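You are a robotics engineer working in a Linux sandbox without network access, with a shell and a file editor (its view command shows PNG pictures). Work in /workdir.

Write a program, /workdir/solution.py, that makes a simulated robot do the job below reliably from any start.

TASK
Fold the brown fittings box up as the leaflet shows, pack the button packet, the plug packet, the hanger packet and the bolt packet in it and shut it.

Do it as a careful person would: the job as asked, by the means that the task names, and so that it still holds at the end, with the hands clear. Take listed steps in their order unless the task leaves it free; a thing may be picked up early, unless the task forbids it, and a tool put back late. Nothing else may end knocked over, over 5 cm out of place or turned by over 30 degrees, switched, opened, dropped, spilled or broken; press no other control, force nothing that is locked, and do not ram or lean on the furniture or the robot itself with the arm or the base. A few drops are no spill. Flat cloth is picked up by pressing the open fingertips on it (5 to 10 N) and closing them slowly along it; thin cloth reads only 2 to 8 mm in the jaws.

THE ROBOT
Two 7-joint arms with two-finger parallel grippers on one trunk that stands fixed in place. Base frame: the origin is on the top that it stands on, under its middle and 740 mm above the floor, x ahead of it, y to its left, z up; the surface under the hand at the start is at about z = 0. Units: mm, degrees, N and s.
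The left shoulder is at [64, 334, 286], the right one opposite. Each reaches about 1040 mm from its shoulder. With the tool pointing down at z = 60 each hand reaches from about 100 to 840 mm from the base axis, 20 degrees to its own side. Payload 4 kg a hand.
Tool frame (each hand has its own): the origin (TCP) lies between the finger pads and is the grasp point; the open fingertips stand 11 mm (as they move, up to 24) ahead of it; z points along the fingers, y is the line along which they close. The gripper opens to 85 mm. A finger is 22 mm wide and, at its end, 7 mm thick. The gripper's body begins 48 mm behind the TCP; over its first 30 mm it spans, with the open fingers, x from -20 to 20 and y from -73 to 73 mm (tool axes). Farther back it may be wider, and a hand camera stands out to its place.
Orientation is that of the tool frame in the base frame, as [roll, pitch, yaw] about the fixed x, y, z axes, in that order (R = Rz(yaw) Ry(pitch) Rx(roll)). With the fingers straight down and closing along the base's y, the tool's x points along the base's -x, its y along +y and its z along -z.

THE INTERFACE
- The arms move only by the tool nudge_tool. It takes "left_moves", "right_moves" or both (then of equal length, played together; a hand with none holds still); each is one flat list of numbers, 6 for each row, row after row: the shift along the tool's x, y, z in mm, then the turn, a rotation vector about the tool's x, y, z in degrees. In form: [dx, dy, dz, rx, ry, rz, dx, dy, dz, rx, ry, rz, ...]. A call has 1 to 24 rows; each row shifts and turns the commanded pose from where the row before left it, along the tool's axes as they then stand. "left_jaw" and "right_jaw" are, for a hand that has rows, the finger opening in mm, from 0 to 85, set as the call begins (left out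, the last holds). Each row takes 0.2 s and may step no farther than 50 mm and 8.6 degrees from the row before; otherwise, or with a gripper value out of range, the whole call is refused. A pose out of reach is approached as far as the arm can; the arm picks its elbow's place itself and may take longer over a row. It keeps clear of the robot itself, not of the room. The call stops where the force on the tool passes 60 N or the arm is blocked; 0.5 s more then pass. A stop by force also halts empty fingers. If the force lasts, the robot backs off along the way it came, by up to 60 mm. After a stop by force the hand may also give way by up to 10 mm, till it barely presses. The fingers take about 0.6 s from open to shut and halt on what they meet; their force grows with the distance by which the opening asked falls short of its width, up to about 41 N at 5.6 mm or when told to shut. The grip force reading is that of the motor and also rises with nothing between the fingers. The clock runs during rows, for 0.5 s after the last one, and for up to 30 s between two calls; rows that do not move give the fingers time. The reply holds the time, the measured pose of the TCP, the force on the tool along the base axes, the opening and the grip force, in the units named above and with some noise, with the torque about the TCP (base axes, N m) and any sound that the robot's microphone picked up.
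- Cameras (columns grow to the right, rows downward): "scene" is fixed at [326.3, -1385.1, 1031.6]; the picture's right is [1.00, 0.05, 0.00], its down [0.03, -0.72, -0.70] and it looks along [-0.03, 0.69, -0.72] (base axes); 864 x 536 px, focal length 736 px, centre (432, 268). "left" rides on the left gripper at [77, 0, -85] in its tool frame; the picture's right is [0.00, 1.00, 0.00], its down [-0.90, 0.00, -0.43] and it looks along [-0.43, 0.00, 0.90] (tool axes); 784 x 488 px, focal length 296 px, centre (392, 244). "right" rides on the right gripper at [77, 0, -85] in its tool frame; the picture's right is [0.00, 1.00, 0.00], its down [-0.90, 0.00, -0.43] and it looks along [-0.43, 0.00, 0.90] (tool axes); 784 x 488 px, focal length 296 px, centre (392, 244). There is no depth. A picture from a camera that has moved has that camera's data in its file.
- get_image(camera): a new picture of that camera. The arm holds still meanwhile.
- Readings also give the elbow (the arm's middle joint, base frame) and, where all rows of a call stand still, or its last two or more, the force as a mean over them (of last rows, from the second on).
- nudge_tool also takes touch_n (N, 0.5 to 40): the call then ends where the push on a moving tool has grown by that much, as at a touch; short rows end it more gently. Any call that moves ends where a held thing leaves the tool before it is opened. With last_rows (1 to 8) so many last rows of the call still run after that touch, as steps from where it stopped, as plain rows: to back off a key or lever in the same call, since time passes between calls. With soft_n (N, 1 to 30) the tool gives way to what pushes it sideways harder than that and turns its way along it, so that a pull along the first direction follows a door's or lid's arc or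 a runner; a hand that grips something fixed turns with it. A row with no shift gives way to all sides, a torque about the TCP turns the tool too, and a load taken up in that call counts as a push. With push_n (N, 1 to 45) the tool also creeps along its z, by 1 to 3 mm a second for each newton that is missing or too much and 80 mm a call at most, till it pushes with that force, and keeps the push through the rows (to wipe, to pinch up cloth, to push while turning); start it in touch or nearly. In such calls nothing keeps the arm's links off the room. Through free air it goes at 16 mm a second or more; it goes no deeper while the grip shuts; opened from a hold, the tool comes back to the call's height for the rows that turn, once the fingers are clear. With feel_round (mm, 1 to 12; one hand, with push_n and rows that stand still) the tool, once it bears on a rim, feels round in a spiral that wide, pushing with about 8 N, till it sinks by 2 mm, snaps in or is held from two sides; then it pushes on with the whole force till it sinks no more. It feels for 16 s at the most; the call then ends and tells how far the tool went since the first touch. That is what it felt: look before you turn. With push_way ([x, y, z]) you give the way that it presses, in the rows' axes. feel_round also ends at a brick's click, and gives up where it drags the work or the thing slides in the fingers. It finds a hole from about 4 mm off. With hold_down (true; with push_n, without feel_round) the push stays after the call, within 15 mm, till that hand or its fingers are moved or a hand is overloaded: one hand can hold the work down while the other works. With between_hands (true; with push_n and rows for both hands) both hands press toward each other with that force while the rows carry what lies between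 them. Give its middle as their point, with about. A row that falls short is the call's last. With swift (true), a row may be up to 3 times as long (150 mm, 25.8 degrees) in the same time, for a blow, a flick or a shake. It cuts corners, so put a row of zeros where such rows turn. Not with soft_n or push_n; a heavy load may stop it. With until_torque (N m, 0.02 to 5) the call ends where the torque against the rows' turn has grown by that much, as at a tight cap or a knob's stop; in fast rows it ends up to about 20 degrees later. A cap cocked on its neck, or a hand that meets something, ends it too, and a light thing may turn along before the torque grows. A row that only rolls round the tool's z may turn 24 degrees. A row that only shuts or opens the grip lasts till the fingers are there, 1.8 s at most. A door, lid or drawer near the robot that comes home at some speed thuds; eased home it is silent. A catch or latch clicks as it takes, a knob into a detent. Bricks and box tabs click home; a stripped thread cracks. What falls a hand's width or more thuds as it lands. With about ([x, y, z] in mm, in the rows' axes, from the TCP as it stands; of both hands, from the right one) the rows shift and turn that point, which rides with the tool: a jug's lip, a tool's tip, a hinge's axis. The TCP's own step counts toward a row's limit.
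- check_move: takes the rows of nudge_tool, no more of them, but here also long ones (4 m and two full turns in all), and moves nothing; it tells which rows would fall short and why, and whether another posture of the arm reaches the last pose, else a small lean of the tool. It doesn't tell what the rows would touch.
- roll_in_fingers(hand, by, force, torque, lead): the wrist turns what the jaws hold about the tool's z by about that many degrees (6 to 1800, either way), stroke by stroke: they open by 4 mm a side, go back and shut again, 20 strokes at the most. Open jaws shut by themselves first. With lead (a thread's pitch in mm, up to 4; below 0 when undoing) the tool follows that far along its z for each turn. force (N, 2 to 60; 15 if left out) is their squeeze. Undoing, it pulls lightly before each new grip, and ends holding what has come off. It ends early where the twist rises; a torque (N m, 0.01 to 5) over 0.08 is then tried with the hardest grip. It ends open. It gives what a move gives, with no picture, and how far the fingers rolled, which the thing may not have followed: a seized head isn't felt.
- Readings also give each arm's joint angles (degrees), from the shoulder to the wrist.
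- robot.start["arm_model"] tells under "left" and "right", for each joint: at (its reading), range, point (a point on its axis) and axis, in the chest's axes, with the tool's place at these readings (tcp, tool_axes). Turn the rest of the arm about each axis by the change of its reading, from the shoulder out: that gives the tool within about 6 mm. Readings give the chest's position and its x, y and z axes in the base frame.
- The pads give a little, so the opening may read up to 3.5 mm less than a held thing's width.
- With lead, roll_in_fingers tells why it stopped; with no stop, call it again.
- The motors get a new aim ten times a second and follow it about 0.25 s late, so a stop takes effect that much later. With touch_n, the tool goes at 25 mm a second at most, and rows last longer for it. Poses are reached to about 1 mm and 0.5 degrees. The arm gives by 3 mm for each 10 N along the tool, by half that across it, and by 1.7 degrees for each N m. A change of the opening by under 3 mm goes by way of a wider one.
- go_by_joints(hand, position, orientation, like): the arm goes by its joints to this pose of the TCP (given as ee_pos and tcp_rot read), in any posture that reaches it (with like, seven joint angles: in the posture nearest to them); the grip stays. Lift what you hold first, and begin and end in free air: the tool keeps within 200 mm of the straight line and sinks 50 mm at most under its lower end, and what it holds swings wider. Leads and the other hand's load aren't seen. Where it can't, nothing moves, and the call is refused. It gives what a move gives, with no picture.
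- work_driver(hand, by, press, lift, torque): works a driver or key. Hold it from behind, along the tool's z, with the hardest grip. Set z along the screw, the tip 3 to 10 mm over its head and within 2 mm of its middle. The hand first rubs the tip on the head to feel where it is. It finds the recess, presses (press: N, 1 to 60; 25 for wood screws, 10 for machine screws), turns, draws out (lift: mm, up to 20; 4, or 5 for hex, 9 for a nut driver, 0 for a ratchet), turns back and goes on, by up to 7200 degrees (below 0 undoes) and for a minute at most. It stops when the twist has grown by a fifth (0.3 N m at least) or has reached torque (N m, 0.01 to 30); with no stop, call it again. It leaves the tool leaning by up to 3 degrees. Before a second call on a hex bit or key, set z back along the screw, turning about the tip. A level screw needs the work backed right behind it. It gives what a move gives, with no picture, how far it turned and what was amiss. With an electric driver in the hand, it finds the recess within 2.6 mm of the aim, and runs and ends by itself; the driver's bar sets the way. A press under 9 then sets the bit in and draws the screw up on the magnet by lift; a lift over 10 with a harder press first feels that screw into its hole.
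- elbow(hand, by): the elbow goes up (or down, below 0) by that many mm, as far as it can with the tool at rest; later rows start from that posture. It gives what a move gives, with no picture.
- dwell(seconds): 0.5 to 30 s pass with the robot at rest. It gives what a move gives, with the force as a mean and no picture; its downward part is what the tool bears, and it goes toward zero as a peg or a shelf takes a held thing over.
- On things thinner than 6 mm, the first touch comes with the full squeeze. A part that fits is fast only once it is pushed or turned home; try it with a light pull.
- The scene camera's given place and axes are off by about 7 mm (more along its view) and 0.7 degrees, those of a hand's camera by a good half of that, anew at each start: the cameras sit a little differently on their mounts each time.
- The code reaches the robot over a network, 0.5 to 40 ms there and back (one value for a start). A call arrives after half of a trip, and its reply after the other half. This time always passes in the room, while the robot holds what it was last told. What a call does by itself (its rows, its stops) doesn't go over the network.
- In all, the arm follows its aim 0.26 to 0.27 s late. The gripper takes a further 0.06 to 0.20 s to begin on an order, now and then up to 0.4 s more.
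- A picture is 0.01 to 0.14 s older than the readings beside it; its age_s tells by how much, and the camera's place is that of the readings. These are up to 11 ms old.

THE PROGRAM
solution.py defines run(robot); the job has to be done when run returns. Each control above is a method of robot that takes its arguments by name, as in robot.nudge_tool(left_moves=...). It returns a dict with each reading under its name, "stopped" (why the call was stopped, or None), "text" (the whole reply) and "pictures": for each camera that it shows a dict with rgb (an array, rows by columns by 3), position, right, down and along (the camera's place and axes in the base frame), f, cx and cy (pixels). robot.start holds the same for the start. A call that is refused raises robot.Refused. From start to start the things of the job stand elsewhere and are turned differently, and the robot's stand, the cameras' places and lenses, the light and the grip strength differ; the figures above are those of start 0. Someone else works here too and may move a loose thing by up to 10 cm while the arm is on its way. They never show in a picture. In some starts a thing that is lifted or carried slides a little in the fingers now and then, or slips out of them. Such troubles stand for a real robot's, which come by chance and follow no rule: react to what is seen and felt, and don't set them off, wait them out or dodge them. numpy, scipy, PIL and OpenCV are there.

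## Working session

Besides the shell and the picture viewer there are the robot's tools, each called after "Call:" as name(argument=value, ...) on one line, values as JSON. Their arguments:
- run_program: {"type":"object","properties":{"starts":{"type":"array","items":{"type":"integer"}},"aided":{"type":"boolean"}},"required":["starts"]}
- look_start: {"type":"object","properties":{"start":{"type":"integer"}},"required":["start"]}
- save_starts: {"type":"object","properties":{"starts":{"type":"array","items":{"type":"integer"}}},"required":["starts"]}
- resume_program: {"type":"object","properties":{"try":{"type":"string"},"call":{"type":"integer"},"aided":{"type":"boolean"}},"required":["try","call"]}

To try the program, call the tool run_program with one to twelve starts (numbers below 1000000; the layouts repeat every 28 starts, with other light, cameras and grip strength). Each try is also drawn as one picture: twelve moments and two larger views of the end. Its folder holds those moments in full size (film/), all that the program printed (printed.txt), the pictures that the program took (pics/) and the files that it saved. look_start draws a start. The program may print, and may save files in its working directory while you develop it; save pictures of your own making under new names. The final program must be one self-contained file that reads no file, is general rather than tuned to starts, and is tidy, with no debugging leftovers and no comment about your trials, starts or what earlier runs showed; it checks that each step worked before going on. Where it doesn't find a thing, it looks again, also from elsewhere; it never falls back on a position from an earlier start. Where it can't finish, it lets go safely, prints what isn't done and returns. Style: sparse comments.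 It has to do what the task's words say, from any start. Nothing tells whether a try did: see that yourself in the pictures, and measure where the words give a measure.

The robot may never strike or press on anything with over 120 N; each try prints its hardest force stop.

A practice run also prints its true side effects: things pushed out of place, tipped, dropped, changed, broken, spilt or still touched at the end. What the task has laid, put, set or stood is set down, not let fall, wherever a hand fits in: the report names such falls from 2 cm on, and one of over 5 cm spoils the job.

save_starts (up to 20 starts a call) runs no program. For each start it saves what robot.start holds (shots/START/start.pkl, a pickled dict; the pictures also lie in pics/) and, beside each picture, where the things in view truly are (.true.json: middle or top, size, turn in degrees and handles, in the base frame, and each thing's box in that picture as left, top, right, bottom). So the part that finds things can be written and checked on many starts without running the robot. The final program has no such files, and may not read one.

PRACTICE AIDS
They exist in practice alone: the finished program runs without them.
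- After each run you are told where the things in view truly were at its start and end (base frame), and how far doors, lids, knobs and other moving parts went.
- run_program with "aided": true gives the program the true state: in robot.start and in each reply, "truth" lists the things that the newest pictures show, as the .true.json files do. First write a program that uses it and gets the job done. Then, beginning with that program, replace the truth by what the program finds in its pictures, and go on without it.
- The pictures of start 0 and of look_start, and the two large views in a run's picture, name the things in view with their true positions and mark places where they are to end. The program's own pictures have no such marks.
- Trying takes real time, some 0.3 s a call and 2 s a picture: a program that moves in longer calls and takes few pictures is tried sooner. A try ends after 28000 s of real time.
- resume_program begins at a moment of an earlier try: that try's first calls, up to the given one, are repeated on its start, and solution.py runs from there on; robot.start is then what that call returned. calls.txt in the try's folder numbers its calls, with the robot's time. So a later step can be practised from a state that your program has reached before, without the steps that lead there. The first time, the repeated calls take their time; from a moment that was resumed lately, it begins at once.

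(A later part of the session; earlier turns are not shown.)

```bash
cd /workdir && (grep -v '^STOP\|^jump' runs/029*/log.txt | head -20; grep -v '^STOP\|^jump' runs/041*/log.txt | head -26;  grep -v '^STOP\|^jump' runs/042*/log.txt | head -9) | sed -E 's/ box.*//' | cut -c1-130
```

```text
ear tip [-58.9 -58.3  36.3] e [ 0.5 -0.9  0.3] F [ 0.5 -0.5  0.2] lfe=136 ls=68 rs=77
rel tip [ -58.3 -104.6   84.8] e [-0.   0.1  1.6] F [ 0.4  0.1 -0.4] lfe=80 ls=67 rs=77
push tip [-104.9  -54.1   34.1] e [-7.3  0.8 -0.7] F [-13.1  -0.2  -2.7] lfe=80 ls=80 rs=77
rel tip [-118.3  -53.2  100. ] e [1.8 1.9 0.1] F [-1.  0. -1.] lfe=80 ls=76 rs=77
ear tip [ 59.3 -56.9  35.6] e [ 0.4  0.9 -0.4] F [ 0.4 -0.2  1. ] lfe=80 ls=76 rfe=140 rs=74
rel tip [  57.5 -100.6   82.5] e [ 0.7  0.  -0.7] F [-0.3 -0.2  0.3] lfe=80 ls=76 rfe=82 rs=71
push tip [ 97.8 -54.6  34.7] e [ 0.7  0.3 -0.3] F [4.4 0.6 1.1] lfe=80 ls=76 rfe=82 rs=92
rel tip [121.1 -56.3 100.1] e [ 1.1 -1.4  0.1] F [0.9 0.3 0.2] lfe=80 ls=76 rfe=82 rs=78
lift tip [  -0.2 -141.2   46.6] e [-0.2 -3.7  1.6] F [-1.5 -6.2  5. ] iw=38 lfe=80 ls=75 rfe=82 rs=78 wt=21
2nd tip [  -0.4 -114.8   48.7] e [-0.4 -2.8  1. ] F [ 0.4 -3.4  1.2] fw=10 iw=59 lfe=80 ls=75 rfe=82 rs=78 wt=22
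pinch tip [   1.5 -140.1   22.4] e [ 1.5 -2.6  0.1] F [-1.4 -3.3  1. ] fw=5 iw=67 lfe=80 ls=75 rfe=82 rs=78 wt=18
3.0
raised tip [  0.8 -85.8  74.7] e [ 0.8 -1.3  2.4] F [ 2.3 -3.8  6.7] fw=85 iw=2 lfe=88 ls=74 rfe=88 rs=76 wt=4
free tip [   1.  -163.8   82.7] e [ 1.  -0.4  1.9] F [-0.3 -1.   0.7] fw=42 iw=23 lfe=80 ls=74 rfe=82 rs=76 wt=8
-95 tip [   1.6 -115.4   85.2] e [1.6 0.4 0.7] F [-1.  -1.   0.7] fw=43 iw=23 lfe=80 ls=74 rfe=82 rs=76 wt=8
-62 tip [  0.1 -83.7  81.4] e [ 0.1 -0.9  0.9] F [ 0.3 -0.4  1.9] fw=59 iw=34 lfe=80 ls=74 rfe=82 rs=76 wt=11
-50 tip [  0.  -70.5  74.2] e [0.1 0.4 1.7] F [-0.4 -2.3  4.6] fw=67 iw=46 lfe=81 ls=73 rfe=82 rs=76 wt=14
-50 tip [ -0.4 -71.6  66.8] e [-0.3 -0.7  2.3] F [ 0.3 -2.3  5.8] fw=66 iw=63 lfe=81 ls=73 rfe=82 rs=76 wt=20
-50 tip [ -0.2 -71.7  61.1] e [-0.2 -0.8  3.6] F [ 1.  -2.6  8.8] fw=69 iw=67 lfe=82 ls=72 rfe=83 rs=75 wt=22
-50 tip [ -0.3 -71.   58.7] e [-0.3 -0.1  8.2] F [ 3.4 -4.1 18.8] fw=69 iw=68 lfe=84 ls=72 rfe=83 rs=75 wt=23
hold tip -0 -51 6 e 0 0 0 F 3 8 40 w 0.0 lfe=80 ls=75 rfe=82 rs=78
(0, 0, 4, 8, 13, 18, 24, 30, 37, 44, 50, 55) tip -90 -133 72 e -7 -1 0 F -12 -1 0 w 0.2 fw=55 iw=1 lfe=80 ls=75 rfe=82 rs=78 wt=3
rel tip -105 -201 72 e -0 -1 2 F 0 -1 1 w 0.2 fw=22 iw=1 lfe=80 ls=75 rfe=82 rs=78 wt=1
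pinch side tip -87 41 31 e -0 1 0 F -0 0 1 w 3.2 fw=18 iw=1 lfe=80 ls=89 rs=77 wt=1
up tip 1 -107 80 e 1 -1 2 F -0 -1 -2 w 0.2 fw=76 iw=5 lfe=89 ls=90 rfe=85 rs=76 wt=5
0 tip -0 -90 80 e -0 -0 1 F 1 -1 -0 w 0.2 fw=87 iw=5 lfe=89 ls=90 rfe=89 rs=76 wt=5
20 tip 0 -81 79 e 1 -1 1 F -1 -2 0 w 0.2 fw=90 iw=6 lfe=90 ls=90 rfe=91 rs=76 wt=8
40 tip 0 -73 77 e 0 -1 3 F 1 -5 5 w 0.2 fw=91 iw=12 lfe=90 ls=90 rfe=93 rs=76 wt=16
60 tip 0 -63 71 e 0 -3 2 F 1 -5 4 w 0.2 fw=91 iw=12 lfe=92 ls=90 rfe=99 rs=77 wt=39
75 tip -0 -53 67 e -0 -1 2 F 1 -4 5 w 0.2 fw=91 iw=12 lfe=95 ls=90 rfe=104 rs=80 wt=56
90 tip -0 -51 62 e -0 -2 3 F 1 -5 8 w 0.2 fw=91 iw=12 lfe=99 ls=90 rfe=107 rs=83 wt=68
105 tip -0 -50 55 e -0 -0 4 F 0 -4 8 w 0.2 fw=91 iw=11 lfe=100 ls=90 rfe=107 rs=90 wt=84
rel tip -1 -195 89 e -1 1 1 F 1 1 0 w 0.2 fw=51 iw=2 lfe=87 ls=90 rfe=82 rs=78 wt=47
start tip -0 -171 58 e 0 -0 2 F 0 0 0 w 55.1 fw=51 iw=2 lfe=87 ls=90 rfe=82 rs=78 wt=47
-140 tip -0 -116 58 e -0 -0 2 F -0 -1 -0 w 55.1 fw=62 iw=2 lfe=88 ls=90 rfe=82 rs=78 wt=51
-115 tip -0 -91 58 e 0 0 2 F -1 -1 0 w 55.1 fw=78 iw=2 lfe=89 ls=90 rfe=86 rs=76 wt=54
-100 tip 1 -76 58 e 1 -0 2 F 1 -1 0 w 55.1 fw=86 iw=2 lfe=89 ls=90 rfe=95 rs=76 wt=54
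-90 tip 1 -66 58 e 1 -0 2 F 0 -0 0 w 55.1 fw=90 iw=3 lfe=90 ls=90 rfe=102 rs=78 wt=56
-83.7 tip 0 -60 57 e 0 -1 1 F 0 -0 1 w 55.1 fw=90 iw=3 lfe=90 ls=90 rfe=103 rs=79 wt=58
(48, 42, 30) tip 1 -62 54 e 0 -0 2 F 1 -0 2 w 48.7 fw=88 iw=6 lfe=90 ls=90 rfe=103 rs=82 wt=69
(44, 42, 20) tip -0 -62 51 e -0 0 3 F -1 -0 2 w 43.7 fw=88 iw=9 lfe=90 ls=90 rfe=102 rs=86 wt=78
(44, 42, 10) tip 1 -60 46 e 1 -3 1 F 1 -7 6 w 36.7 fw=90 iw=9 lfe=90 ls=90 rfe=100 rs=89 wt=85
(40, 40, 3) tip 0 -60 42 e 0 -1 2 F 0 -4 5 w 40.1 fw=90 iw=10 lfe=90 ls=90 rfe=97 rs=90 wt=91
(34, 33, 3) tip -1 -62 37 e -0 1 3 F 0 -2 8 w 35.8 fw=90 iw=15 lfe=90 ls=90 rfe=91 rs=90 wt=98
(26, 27, 3) tip -1 -66 32 e -1 1 3 F -1 -3 9 w 27.4 fw=90 iw=37 lfe=90 ls=90 rfe=90 rs=90 wt=98
(18, 22, 2) tip -1 -69 27 e -1 1 4 F 2 -5 13 w 20.1 fw=90 iw=59 lfe=90 ls=90 rfe=90 rs=90 wt=98
0 tip 0 -61 42 e 0 0 0 F -0 -4 6 w 40.2 fw=90 iw=10 lfe=90 ls=90 rfe=97 rs=90 wt=91
(37, 24, 0) tip -0 -63 25 e -0 -0 1 F -0 -1 4 w 38.2 fw=90 iw=33 lfe=90 ls=90 rfe=90 rs=90 wt=98
(33, 8, 0) tip -0 -65 8 e -0 -0 0 F 0 -1 1 w 32.9 fw=89 iw=54 lfe=90 ls=90 rfe=90 rs=90 wt=97
(25, 7, -2) tip 0 -69 7 e 0 -1 -0 F 1 -2 0 w 26.0 fw=89 iw=64 lfe=90 ls=90 rfe=90 rs=90 wt=96
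(17, 7, -3) tip -0 -73 8 e -0 -0 1 F 1 -2 0 w 20.6 fw=89 iw=86 lfe=90 ls=90 rfe=90 rs=89 wt=81
(12, 7, -3) tip 0 -75 7 e 0 0 0 F 1 -1 4 w 14.7 fw=89 iw=102 lfe=90 ls=90 rfe=90 rs=89 wt=72
(8, 7, -3) tip 0 -77 8 e 0 -0 0 F 2 -2 4 w 9.8 fw=90 iw=108 lfe=90 ls=90 rfe=90 rs=88 wt=72
(0, 7, -3) tip 0 -77 8 e 0 -1 0 F 3 -0 4 w 9.6 bw=-1 fw=90 iw=107 lfe=90 ls=90 rfe=90 rs=88 wt=73
(10, 7, -3) tip 0 -76 7 e 0 -0 -0 F -1 -2 -1 w 11.3 fw=90 iw=103 lfe=90 ls=90 rfe=90 rs=88 wt=76
```

```bash
cd /workdir && wc -l src/* && cat src/a_geom.py && cat src/b_box.py
```

```text
  226 src/a_geom.py
  105 src/b_box.py
  300 src/c_vision.py
  631 total
"""Fold the fittings box, pack the four packets and shut it.

Box frame: origin under the middle of the base, y toward the lid, z up. Units: mm, degrees, N.
Poses are 4x4 matrices.
"""
from collections import namedtuple
from functools import cache
from itertools import combinations, product

import cv2
import numpy as np
from numpy.linalg import inv, norm
from scipy import ndimage, signal
from scipy.spatial import cKDTree
from scipy.spatial.transform import Rotation

HANDS = ("left", "right")
OTHER = {"left": "right", "right": "left"}
MIRROR = {"left": 1, "right": -1}
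X, Y, Z = np.eye(3)


class Failed(Exception):
    """A step did not work."""


# ---------------------------------------------------------------- geometry

def vec(*values):
    return np.array(values, float)


def cos(angle):
    return np.cos(np.radians(angle))


def sin(angle):
    return np.sin(np.radians(angle))


def atan(y, x):
    return np.degrees(np.arctan2(y, x))


def wrap(angle):
    return (angle + 180) % 360 - 180


def unit(v):
    return v / np.maximum(norm(v, axis=-1, keepdims=True), 1e-9)


def dot(a, b):
    return np.einsum("...i,...i->...", a, b)


def pose(position, axes=np.eye(3)):
    T = np.eye(4)
    T[:3, :3], T[:3, 3] = axes, position
    return T


def turn(axis, angle, about=(0, 0, 0)):
    R = Rotation.from_rotvec(np.multiply(axis, angle), degrees=True).as_matrix()
    return pose(about - R @ about, R)


def tool(position, z, y):
    return pose(position, np.column_stack([np.cross(y, z), y, z]))


def planar(place):
    """Poses on the table for places (x, y, yaw)."""
    place = np.asarray(place, float)
    T = np.zeros(place.shape[:-1] + (4, 4)) + np.eye(4)
    c, s = cos(place[..., 2]), sin(place[..., 2])
    T[..., 0, 0], T[..., 0, 1], T[..., 1, 0], T[..., 1, 1] = c, -s, s, c
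    T[..., :2, 3] = place[..., :2]
    return T


def place_of(T):
    return vec(T[0, 3], T[1, 3], atan(T[1, 0], T[0, 0]))


def apply(T, points):
    return np.atleast_2d(points) @ np.swapaxes(T[..., :3, :3], -1, -2) + T[..., None, :3, 3]


def raised(T, height):
    return pose(Z * height) @ T


def difference(A, B):
    """Shift and rotation vector from pose A to pose B, in the axes of A."""
    D = inv(A) @ B
    return D[:3, 3], Rotation.from_matrix(D[:3, :3]).as_rotvec(degrees=True)


def stepped(A, shift, rotation):
    return A @ pose(shift) @ turn(rotation, 1)


def outline(corners, spacing):
    """Points along a closed polygon, and their outward normals."""
    corners = np.asarray(corners, float)
    following = np.roll(corners, -1, 0)
    sense = np.sign((corners[:, 0] * following[:, 1] - corners[:, 1] * following[:, 0]).sum())
    points, normals = [], []
    for a, b in zip(corners, following):
        n = max(1, round(norm(b - a) / spacing))
        points += [vec(*(a + (b - a) * (k + 0.5) / n), 0) for k in range(n)]
        normals += [sense * unit(vec(b[1] - a[1], a[0] - b[0], 0))] * n
    return np.array(points), np.array(normals)


def rectangle(x0, x1, y0, y1):
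    return [(x0, y0), (x1, y0), (x1, y1), (x0, y1)]


def at_height(corners, z):
    return np.column_stack([corners, np.full(len(corners), float(z))])


def segment_distance(points, a, b):
    along = np.clip(dot(points - a, b - a) / dot(b - a, b - a), 0, 1)
    off = points - a - along[..., None] * (b - a)
    return np.sqrt(dot(off, off))


# ---------------------------------------------------------------- the robot's build

UPPER_ARM, FOREARM, WRIST = 420.8, 314.3, 309.5
SHOULDER = {hand: vec(60, 330 * MIRROR[hand], 285.8) for hand in HANDS}
TRUNK = [(vec(60, 330, 0), vec(60, 330, 290), 50), (vec(60, -330, 0), vec(60, -330, 290), 50),
         (vec(0, 0, 0), vec(0, 0, 50), 48), (vec(-95, 0, 90), vec(45, 0, 80), 38),
         (vec(0, 0, 90), vec(-240, 0, 990), 20)]


def tip_length(jaw):
    """How far the fingertips stand ahead of the TCP."""
    return np.sqrt(57.5 ** 2 - (jaw / 2 - 5.7) ** 2) - 33


@cache
def hand_spheres(jaw):
    """Spheres (x, y, z, radius) that fill a hand, the four of the fingertips first."""
    tip = tip_length(jaw)
    paired = [(0, jaw / 2, tip - 12, 12), (0, jaw / 2 + 2, tip - 30, 13), (0, 14 + 0.47 * jaw, -28, 19),
              (0, 30 + 0.3 * jaw, -48, 19), (0, 45 + 0.13 * jaw, -70, 20), (0, 30, -92, 24), (62, 24, -157, 27)]
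    single = [(0, 0, -55, 22), (-44, 0, -103, 26), (80, 0, -102, 26), (0, 0, -112, 40), (0, 0, -155, 45),
              (0, 0, -205, 43), (0, 0, -255, 46), (0, 0, -WRIST, 54)]
    return np.array([(x, y * s, z, r) for x, y, z, r in paired for s in (1, -1)] + single)


class Posture:
    """An arm, elbow up, at one tool pose or at an array of them."""

    def __init__(self, hand, T, jaw=0):
        self.hand, self.T = hand, T
        self.wrist = T[..., :3, 3] - WRIST * T[..., :3, 2]
        d = self.wrist - SHOULDER[hand]
        self.span, self.radius = norm(d, axis=-1), norm(d[..., :2], axis=-1)
        span = np.clip(self.span, 120, UPPER_ARM + FOREARM - 0.1)
        lift = np.degrees(np.arccos((UPPER_ARM ** 2 + span ** 2 - FOREARM ** 2) / (2 * UPPER_ARM * span)))
        q4 = np.degrees(np.arccos((span ** 2 - UPPER_ARM ** 2 - FOREARM ** 2) / (2 * UPPER_ARM * FOREARM)))
        q2 = atan(self.radius, d[..., 2]) - lift
        out = unit(d * vec(1, 1, 0))
        self.elbow = SHOULDER[hand] + UPPER_ARM * (out * sin(q2)[..., None] + Z * cos(q2)[..., None])
        ez, ey = unit(self.wrist - self.elbow), np.cross(Z, out)
        ex, fingers = np.cross(ey, ez), T[..., :3, 2]
        q5 = atan(dot(ey, fingers), dot(ex, fingers))
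        q6 = np.degrees(np.arccos(np.clip(dot(ez, fingers), -1, 1)))
        q7 = atan(-dot(ez, T[..., :3, 1]), dot(ez, T[..., :3, 0]))
        m = MIRROR[hand]
        self.joints = np.stack([-m * atan(d[..., 1], d[..., 0]), q2, 0 * q2, q4, m * q5, q6, m * q7], -1)
        spheres = hand_spheres(round(jaw))
        self.centres, self.radii = apply(T, spheres[:, :3]), spheres[:, 3]

    def limb_spheres(self):
        shoulder, elbow, wrist = SHOULDER[self.hand], self.elbow[..., None, :], self.wrist[..., None, :]
        upper = shoulder + (elbow - shoulder) * vec(0.45, 0.65, 0.85, 1)[:, None]
        fore = elbow + (wrist - elbow) * vec(0.25, 0.5, 0.75)[:, None]
        return np.concatenate([upper, fore], -2), vec(50, 50, 55, 65, 50, 45, 45)

    def range_margin(self):
        """Room left to the ends of the arm's reach and joints, a degree counting as 3 mm."""
        q = np.abs(self.joints)
        return np.min([self.span - 250, 722 - self.span, self.radius - 150, 3 * (165 - q[..., 0]),
                       3 * (160 - q[..., 4]), 3 * (113 - q[..., 5]), 3 * (q[..., 5] - 10),
                       3 * (168 - q[..., 6])], 0)

    def gap(self, other):
        """Clearance from the other arm."""
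        apart = self.centres[..., :, None, :] - other.centres[..., None, :, :]
        hands = (np.sqrt(dot(apart, apart)) - self.radii[:, None] - other.radii).min((-1, -2))
        return np.minimum(hands, self.limb_gap(other))

    def limb_gap(self, other):
        gaps = []
        for a, b in ((self, other), (other, self)):
            centres, radii = a.limb_spheres()
            chain = [SHOULDER[b.hand], b.elbow, b.wrist, b.centres[..., 17, :]]
            for p, q in zip(chain, chain[1:]):
                gaps.append((segment_distance(centres, p[..., None, :], q[..., None, :]) - radii).min(-1) - 62)
        return np.min(gaps, 0)


def forward(hand, joints):
    """Tool poses for rows of joint angles."""
    q, m = joints.T, MIRROR[hand]
    upper = Rotation.from_euler("ZY", np.column_stack([-m * q[0], q[1]]), degrees=True)
    fore = upper * Rotation.from_euler("ZY", np.column_stack([m * q[2], q[3]]), degrees=True)
    end = fore * Rotation.from_euler("ZYZ", np.column_stack([m * q[4], q[5], m * q[6] + 180]), degrees=True)
    T = np.tile(np.eye(4), (len(joints), 1, 1))
    T[:, :3, :3] = end.as_matrix()
    T[:, :3, 3] = SHOULDER[hand] + upper.apply(Z * UPPER_ARM) + fore.apply(Z * FOREARM) + end.apply(Z * WRIST)
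    return T


def pointing(tip, toward=0, lean=0, roll=0, jaw=0):
    """Fingertips at tip, the hand leaning toward an azimuth, its camera that way turned on by roll."""
    down = tool(Z * tip_length(jaw), -Z, -Y)
    return pose(tip) @ turn(Z, toward) @ turn(Y, lean) @ turn(Z, roll) @ down


# ---------------------------------------------------------------- the things of the job

Panel = namedtuple("Panel", "parent hinge out corners")
Packet = namedtuple("Packet", "size hues")

CARD = 3.0
SIDE_X, END_Y, LID_X, LID_END, RIM = 86.5, 81.6, 81.7, 287.6, 56.0
TABLE_SIZE = (1300, 720)
PACKETS = {"button": Packet((66, 40, 20), (255, 325)), "plug": Packet((64, 42, 18), (41, 66)),
           "hanger": Packet((70, 40, 18), (95, 175)), "bolt": Packet((62, 36, 18), (195, 240))}
SIDES = [("side", sx) for sx in (1, -1)]
EARS = [("ear", sx, sy) for sy in (-1, 1) for sx in (1, -1)]
WINGS = [("wing", sx) for sx in (1, -1)]


def cut_blank():
    def whole(half):
        return half + [(-x, y) for x, y in half[::-1]]

    panels = {"base": Panel(None, (0, 0), Y, rectangle(-SIDE_X, SIDE_X, -END_Y, END_Y)),
              "front": Panel("base", (0, -END_Y), -Y, rectangle(-88, 88, -134.6, -END_Y)),
              "top": Panel("front", (0, -134.6), -Y, rectangle(-84.5, 84.5, -141.5, -134.6)),
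              "inner": Panel("top", (0, -141.5), -Y, whole([(84.5, -141.5), (81, -193), (67, -193), (64, -196),
                                                            (32, -196), (29, -193)])),
              "back": Panel("base", (0, END_Y), Y, rectangle(-88, 88, END_Y, 134.9)),
              "lid": Panel("back", (0, 134.9), Y, rectangle(-83, 83, 134.9, LID_END)),
              "flap": Panel("lid", (0, LID_END), Y, whole([(77, LID_END), (66, 333.1)]))}
    ear = vec((90, 78.2), (138, 78.2), (138, 118), (128.2, 138.4), (90, 138.4))
    wing = vec((LID_X, 141), (92, 145), (104, 153), (116.5, 169.5), (127, 190), (127, 264), (LID_X, 282))
    for sx in (1, -1):
        panels["side", sx] = Panel("base", (sx * SIDE_X, 0), sx * X, rectangle(sx * SIDE_X, sx * 139.8, -78.2, 78.2))
        panels["wing", sx] = Panel("lid", (sx * LID_X, 0), sx * X, wing * (sx, 1))
        for sy in (1, -1):
            panels["ear", sx, sy] = Panel(("side", sx), (0, sy * 78.2), sy * Y, ear * (sx, sy))
    return panels


PANELS = cut_blank()


def crease_ranges(done):
    """Least and greatest angle of each crease, once the steps in done are done."""
    ranges = {name: (0, 0) for name in PANELS}
    for names, span in ((SIDES, (66, 92)), (EARS, (62, 98)), (WINGS, (76, 100)), (["flap"], (54, 84))):
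        ranges.update({name: span for name in names if name in done})
    if "front" in done:
        ranges["front"] = (10, 32)
    if "inner" in done:
        ranges.update({name: (90, 90) for name in SIDES + EARS[:2] + ["front", "top", "inner"]})
    if "back" in done:
        ranges["back"] = (4, 24)
    if "lid" in done:
        ranges.update({name: (90, 90) for name in PANELS if name != "base"})
    return ranges


def panel_poses(angles):
    poses = {None: np.eye(4)}
    for name, panel in PANELS.items():
        poses[name] = poses[panel.parent] @ turn(np.cross(panel.out, Z), angles[name], vec(*panel.hinge, CARD / 2))
    return poses


class Shape:
    """The card at one stage of the job, in the box frame."""

    def __init__(self, done):
        ranges = crease_ranges(done)
        extremes = [panel_poses({name: span[i if name in EARS else j] for name, span in ranges.items()})
                    for i, j in product((0, 1), repeat=2)]
        self.faces, edges, normals, cloud = [], [], [], []
        for name, panel in PANELS.items():
            firm = all(np.allclose(extremes[0][name], poses[name]) for poses in extremes)
            points, outward = outline(panel.corners, 6)
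            for poses in extremes[:1 if firm else 4]:
                self.faces += [apply(poses[name], at_height(panel.corners, z)) for z in (0, CARD)]
                cloud.append(apply(poses[name], points + Z * CARD / 2))
            if firm:
                T = extremes[0][name]
                edges.append(np.stack([apply(T, points), apply(T, points + Z * CARD)], 1))
                normals.append(outward @ T[:3, :3].T)
                normals[-1] = np.stack([normals[-1], np.cross(T[:3, 2], normals[-1])], 1)
        self.edges, self.directions, cloud = np.vstack(edges), np.vstack(normals), np.vstack(cloud)
        self.standing = thinned(cloud[cloud[:, 2] > 6], 6)
        self.tree = cKDTree(np.vstack([self.standing, -Z * 1000]))
        self.shadow = thinned(cloud * (1, 1, 0), 22)


def thinned(points, cell):
    return points[np.unique(np.round(points / cell), axis=0, return_index=True)[1]]


@cache
def shape_after(done):
    return Shape(done)


@cache
def blank_outline():
    points, normals = (np.vstack(part) for part in zip(*(outline(p.corners, 8) for p in PANELS.values())))
    free = [all(cv2.pointPolygonTest(np.float32(p.corners), tuple(q[:2]), False) < 0 for p in PANELS.values())
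            for q in points + normals * 8]
    return points[free], normals[free]
```

```bash
cd /workdir && cat src/c_vision.py
```

```text
# ---------------------------------------------------------------- seeing

CAMERAS = HANDS + ("scene",)
# How dark the leaflet's print is, in cells of 21 mm.
LEAFLET_PRINT = """
34445333454354311111 11113211123111221111 12211245112431133441 39973265532464275321 12464111211112111111
21111311112111221221 14211342011135100540 25532354311354014840 11332113322574025620 21111111111132111100
13741115963000476300 39996179999200699400 25752169995000699400 11211111431111355301
"""


def sample(image, pixels):
    flat = np.float32(pixels).reshape(-1, 2) - 0.5
    rows = np.resize(flat, (-(-len(flat) // 2048), 2048, 2))
    values = cv2.remap(image, rows, None, cv2.INTER_LINEAR, borderMode=cv2.BORDER_CONSTANT)
    return values.reshape((-1,) + image.shape[2:])[:len(flat)].reshape(pixels.shape[:-1] + image.shape[2:])


class Mounts:
    """Each camera's offset from its given place, learnt from looking at the card, and its white."""

    def __init__(self):
        self.offsets = np.zeros((3, 6))
        spread = np.repeat([4, 0.4, 4, 0.4, 10, 0.7], 3)
        self.certainty = np.diag(spread ** -2.0)
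        self.white = {camera: np.ones(3) for camera in CAMERAS}


class View:
    def __init__(self, camera, picture, mounts):
        self.camera, self.mounts, self.rgb = camera, mounts, np.float32(picture["rgb"])
        axes = np.column_stack([picture[key] for key in ("right", "down", "along")])
        self.given = pose(picture["position"], Rotation.from_matrix(axes).as_matrix())
        self.focal, self.centre = picture["f"], vec(picture["cx"], picture["cy"])
        bright = cv2.blur(self.rgb.max(2), (5, 5))
        black = cv2.morphologyEx(np.uint8(bright < 0.27 * np.percentile(bright, 90)), cv2.MORPH_OPEN, np.ones((9, 9)))
        self.lit = np.float32(cv2.erode(1 - black, np.ones((9, 9)), borderValue=0))

    def frame(self, change=0):
        offset = self.mounts.offsets[CAMERAS.index(self.camera)] + change
        return stepped(self.given, offset[:3], offset[3:])

    def project(self, points, change=0):
        frame = self.frame(change)
        local = (points - frame[:3, 3]) @ frame[:3, :3]
        return np.clip(self.centre + self.focal * local[..., :2] / np.maximum(local[..., 2:], 1), -2e4, 2e4)

    def scale(self, points):
        """Pixels per mm."""
        return self.focal / np.maximum((points - self.given[:3, 3]) @ self.given[:3, 2], 20)

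    def on_plane(self, pixel, z):
        frame = self.frame()
        ray = frame[:3, :3] @ vec(*(pixel - self.centre), self.focal)
        return frame[:3, 3] + ray * (z - frame[2, 3]) / min(ray[2], -1)

    def hsv(self):
        return cv2.cvtColor(cv2.GaussianBlur(np.float32(self.rgb / self.mounts.white[self.camera]), (0, 0), 0.7),
                            cv2.COLOR_RGB2HSV)


def brownness(rgb):
    return np.log((rgb[..., 0] + 6) / (rgb[..., 2] + 6))


def paleness(rgb):
    return 0.5 * np.log(rgb[..., 2] + 6) - brownness(rgb)


def match_outline(views, feature, points, normals, yaws, allowed=None):
    """The place where an outline on the table best agrees with the edges that all views show there."""
    cell = 7
    ground = np.stack(np.meshgrid(np.arange(-700, 1200, cell), np.arange(-1200, 1200, cell), 0.0, indexing="ij"), -1)
    ground = ground[:, :, 0]
    slope, weight = np.zeros((2,) + ground.shape[:2], np.float32), 0.7
    for view in views:
        pixels = view.project(ground)
        seen = cv2.erode(np.uint8(sample(view.lit, pixels) > 0.99), np.ones((3, 3)))
        gradient = np.array(np.gradient(sample(cv2.GaussianBlur(feature(view.rgb), (0, 0), 1.2), pixels)))
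        slope += seen * gradient / np.maximum(norm(gradient, axis=0), 0.15)
        weight = weight + seen
    slope = [cv2.GaussianBlur(np.float32(part / weight), (0, 0), 0.9) for part in slope]
    mask = 1 if allowed is None else allowed(ground)
    half, best = int(norm(points, axis=1).max() / cell) + 2, (0, None)
    for yaw in yaws:
        index = tuple(np.round(apply(turn(Z, yaw), points)[:, :2] / cell).astype(int).T + half)
        score = 0
        for part, inward in zip(slope, -apply(turn(Z, yaw), normals).T):
            kernel = np.zeros((2 * half + 1,) * 2, np.float32)
            np.add.at(kernel, index, inward / len(points))
            score = score + cv2.filter2D(part, -1, kernel, borderType=cv2.BORDER_CONSTANT) * mask
        peak = np.unravel_index(score.argmax(), score.shape)
        if score[peak] > best[0]:
            best = score[peak], vec(*ground[peak][:2], yaw)
    return best


def find_table(views):
    half = vec(*TABLE_SIZE) / 2
    points, normals = outline(rectangle(-half[0], half[0], -half[1], half[1]), 10)
    return match_outline(views, paleness, points, normals, np.arange(0, 180, 1.0),
                         lambda ground: norm(ground, axis=-1) < half[0])


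def find_blank(views, room):
    return match_outline(views, brownness, *blank_outline(), np.arange(-180, 180, 2.0),
                         lambda ground: room.on_table(ground) > 0)


def find_leaflet(views, table):
    """Place of the leaflet, which stands along a long edge of the table and faces the other one."""
    dark = np.array([[int(digit) for digit in row] for row in LEAFLET_PRINT.split()], float)
    dark = (dark - dark.mean()).ravel()
    across, up = (part.ravel() for part in np.meshgrid(np.linspace(-199.5, 199.5, 20), np.linspace(287, 14, 14)))
    board = np.column_stack([across, up * sin(30) - 96, up * cos(30)])

    def best_of(places, smooth):
        total = np.zeros(len(places))
        points = apply(planar(places), board)
        for view in views:
            eye = apply(inv(planar(places)), view.given[:3, 3])[:, 0] - board.mean(0)
            facing = np.flatnonzero(unit(eye) @ vec(0, -cos(30), sin(30)) > 0.25)
            if len(facing) == 0:
                continue
            blur = np.clip(smooth * np.median(view.focal / norm(eye[facing], axis=1)), 1, 14)
            shade = -np.log(view.rgb[..., 2] + 15)
            shade = cv2.GaussianBlur(shade, (0, 0), blur) - cv2.blur(shade, (int(blur * 60 / smooth),) * 2)
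            pixels = view.project(points[facing])
            values = sample(np.clip(shade, -0.5, 0.5) * view.lit, pixels)
            total[facing] += np.maximum(values @ dark / norm(dark) / (norm(values, axis=1) + 0.3), 0) ** 2
        return total.max(), places[total.argmax()]

    found = []
    for flip in (0, 180):
        T = planar(table + (0, 0, flip))
        coarse = [best_of(np.array([place_of(T @ planar(place)) for place in
                                    product(range(x, x + 240, 16), range(-20, 300, 16), range(-24, 25, 6))]), 11)
                  for x in range(-480, 480, 240)]
        place = max(coarse, key=lambda match: match[0])[1]
        around = np.array(list(product(range(-16, 17, 4), range(-16, 17, 4), range(-6, 7))))
        found.append(best_of(place + around, 7) + (place_of(T),))
    return max(found, key=lambda match: match[0])


def silhouette(view, shape, box):
    """Card edge points that the view shows against the background, with outward picture directions."""
    cover = np.zeros(view.rgb.shape[:2], np.uint8)
    for face in shape.faces:
        cv2.fillPoly(cover, [np.int32((view.project(apply(box, face)) - 0.5) * 8)], 1, shift=3)
    both = apply(box, shape.edges)
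    pixels = view.project(both)
    out, along = (view.project(both[:, 0] + shape.directions[:, k] @ box[:3, :3].T) - pixels[:, 0] for k in (0, 1))
    normals = unit(along[:, ::-1] * (1, -1))
    normals *= np.sign(dot(normals, out))[:, None]
    outer = (np.arange(len(both)), dot(pixels, normals[:, None]).argmax(1))
    points, pixels = both[outer], pixels[outer]
    reach = np.maximum(9 * view.scale(points), 5)[:, None] * vec(0, 0.5, 1) + 2
    beyond = pixels[:, None] + normals[:, None] * reach[..., None]
    keep = (sample(cover, beyond).max(1) == 0) & (sample(view.lit, pixels) > 0.99)
    return points[keep], normals[keep]


def measure_edges(view, points, normals, search):
    """Pixels where brown card ends, up to search mm from the given points, and which of them were found."""
    pixels, reach = view.project(points), np.clip(search * view.scale(points), 2.5, 40)
    steps = np.arange(-int(reach.max()) - 7, int(reach.max()) + 8)
    lines = pixels[:, None] + normals[:, None] * steps[:, None]
    sideways = normals[:, None, ::-1] * (1, -1)
    rgb = sum(sample(view.rgb, lines + sideways * k) for k in (-2, -1, 0, 1, 2)) / 5
    brown = brownness(rgb)
    fall = -ndimage.gaussian_filter1d(brown, 1.3, order=1)
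    usable = (ndimage.minimum_filter1d(sample(view.lit, lines), 7) > 0.99) & (np.abs(steps) <= reach[:, None])
    usable &= fall >= ndimage.maximum_filter1d(fall, 3)
    usable &= np.roll(rgb[..., 2], -4, 1) > 0.9 * np.roll(rgb[..., 2], 4, 1)
    usable &= np.roll(brown, 3, 1) - np.roll(brown, -4, 1) > 0.22
    score = usable * fall * (1 - 0.4 * np.abs(steps) / reach[:, None])
    rows, peak = np.arange(len(points)), np.clip(score.argmax(1), 1, len(steps) - 2)
    before, at, after = (fall[rows, peak + k] for k in (-1, 0, 1))
    offset = steps[peak] + np.clip(0.5 * (after - before) / np.maximum(2 * at - before - after, 1e-6), -1, 1)
    return pixels + normals * (offset[:, None] + 0.2), score.max(1) > 0.03


Fit = namedtuple("Fit", "place doubt share offsets certainty")


def fit_card(views, shape, place, searches):
    """Fits the box's place and the cameras' mounts to the card's edges. Doubt is in mm."""
    mounts, place = views[0].mounts, vec(*place)
    known = mounts.offsets.copy()
    prior = np.diag([1e-3] * 3 + [0] * 18)
    prior[3:, 3:] = mounts.certainty
    for search in searches:
        rows, errors, widths, expected = [np.zeros((0, 21))], [np.zeros(0)], [np.zeros(0)], 0
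        for view in views:
            points, normals = silhouette(view, shape, planar(place))
            if len(points) == 0:
                continue
            pixels, found = measure_edges(view, points, normals, search)
            expected += len(points)
            points, normals, here = points[found], normals[found], view.project(points[found])
            row, first = np.zeros((len(points), 21)), 3 + 6 * CAMERAS.index(view.camera)
            for k, step in enumerate(np.eye(3) * 0.1):
                moved = apply(planar(place + step) @ inv(planar(place)), points)
                row[:, k] = dot(view.project(moved) - here, normals) / 0.1
            for k, step in enumerate(np.eye(6) * 0.1):
                row[:, first + k] = dot(view.project(points, step) - here, normals) / 0.1
            noise = np.hypot(1.0, 1.5 * view.scale(points))
            rows.append(row / noise[:, None])
            errors.append(dot(pixels[found] - here, normals) / noise)
            widths.append(np.maximum(search * view.scale(points), 2.5) / noise)
        rows, errors, widths = (np.concatenate(part) for part in (rows, errors, widths))
        pull, change = prior @ np.r_[0, 0, 0, (known - mounts.offsets).ravel()], np.zeros(21)
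        for narrow in (1, 0.6, 0.4, 0.3, 0.2, 0.2):
            weights = (1 + ((errors - rows @ change) / np.maximum(narrow * widths, 1)) ** 2) ** -2
            normal = rows.T @ (rows * weights[:, None]) + prior
            change = np.linalg.solve(normal, rows.T @ (errors * weights) + pull)
        place += change[:3]
        mounts.offsets = mounts.offsets + change[3:].reshape(3, 6)
    spread = inv(normal)
    doubt = np.sqrt(spread[0, 0] + spread[1, 1] + 10 * spread[2, 2])
    offsets, mounts.offsets = mounts.offsets, known
    return Fit(place, doubt, weights.sum() / max(expected, 1), offsets, inv(spread[3:, 3:]))


Sighting = namedtuple("Sighting", "error place size")


def block(size, floor):
    return np.array(list(product((-0.5, 0.5), (-0.5, 0.5), (0, 1)))) * size + Z * floor


def find_packet(view, name, room, floor=0):
    """Best fit of the packet, lying or on an edge, to a patch of its colour. The error is in mm."""
    (length, width, height), (low, high) = PACKETS[name]
    hue, saturation, value = np.moveaxis(view.hsv(), 2, 0)
    strong = 0.55 if low < 60 else 0.3
    tinted = (hue > low) & (hue < high) & (saturation * value > 14)
    weak = cv2.morphologyEx(np.uint8(tinted & (saturation > 0.65 * strong)), cv2.MORPH_CLOSE, np.ones((5, 5)))
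    labels = ndimage.label(weak, np.ones((3, 3)))[0]
    counts = np.bincount(labels[tinted & (saturation > strong)], minlength=1)
    patches = [np.argwhere(labels == k)[:, ::-1] + 0.5 for k in np.argsort(-counts)[:6] if k and counts[k] > 12]
    spots = [view.on_plane(patch.mean(0), floor + height * 0.8) for patch in patches]
    ways = np.column_stack([cos(np.arange(0, 360, 15)), sin(np.arange(0, 360, 15))])
    best = Sighting(np.inf, None, None)
    for spot in spots:
        if room.on_table(spot) < -15:
            continue
        patch = np.vstack([other for other, near in zip(patches, spots) if norm(near - spot) < 45])
        extent, scale = (patch @ ways.T).max(0) + 0.4, view.scale(spot)
        slide = ways @ (view.project(spot + vec(X, Y)) - view.project(spot)).T
        for size, handicap in (((length, width, height), 0), ((length, height, width), 1.0)):
            places = np.column_stack([np.tile(spot[:2], (120, 1)), np.arange(0, 180, 1.5)])
            for _ in range(3):
                misfit = extent - (view.project(apply(planar(places), block(size, floor))) @ ways.T).max(1)
                places[:, :2] += misfit @ np.linalg.pinv(slide).T
            errors = (np.sqrt((misfit ** 2).mean(1)) + 0.5) / scale + handicap
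            if errors.min() < best.error:
                best = Sighting(errors.min(), places[errors.argmin()], size)
    return best


def table_white(views, room):
    """The table's colour in these views of one camera, scaled to a mean of one."""
    spots = apply(planar(room.table), at_height(list(product(range(-620, 621, 20), range(-330, 331, 20))), 0))
    rgb = np.vstack([sample(view.rgb * view.lit[..., None], view.project(spots)) for view in views])
    rgb = rgb[rgb.min(1) > 40]
    if len(rgb) < 30:
        return np.ones(3)
    rgb = rgb[rgb[:, 2] >= np.percentile(rgb[:, 2], 45)]
    return np.median(rgb / rgb.mean(1, keepdims=True), 0)


class Room:
    """The fixed things: the table (its y toward the wall), the wall, the leaflet and the robot's trunk."""

    def __init__(self, table, leaflet):
        self.table, self.leaflet = table, leaflet

    @staticmethod
    def local(place, points):
        x, y = points[..., 0] - place[0], points[..., 1] - place[1]
        return x * cos(place[2]) + y * sin(place[2]), y * cos(place[2]) - x * sin(place[2])

    def on_table(self, points):
        x, y = self.local(self.table, points)
        return np.minimum(TABLE_SIZE[0] / 2 - np.abs(x), TABLE_SIZE[1] / 2 - np.abs(y))

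    def furniture_gap(self, points):
        x, y = self.local(self.leaflet, points)
        z = points[..., 2]
        side = np.abs(x) - 210
        profile = np.maximum(np.maximum(y - 96, z - 265), z * sin(30) - (y + 96) * cos(30))
        leaflet = np.where((side > 0) & (profile > 0), np.hypot(side, profile), np.maximum(side, profile))
        return np.minimum(leaflet - 12, TABLE_SIZE[1] / 2 - 10 - self.local(self.table, points)[1])

    @staticmethod
    def trunk_gap(points, parts=TRUNK):
        return np.min([segment_distance(points, a, b) - radius for a, b, radius in parts], 0)
```

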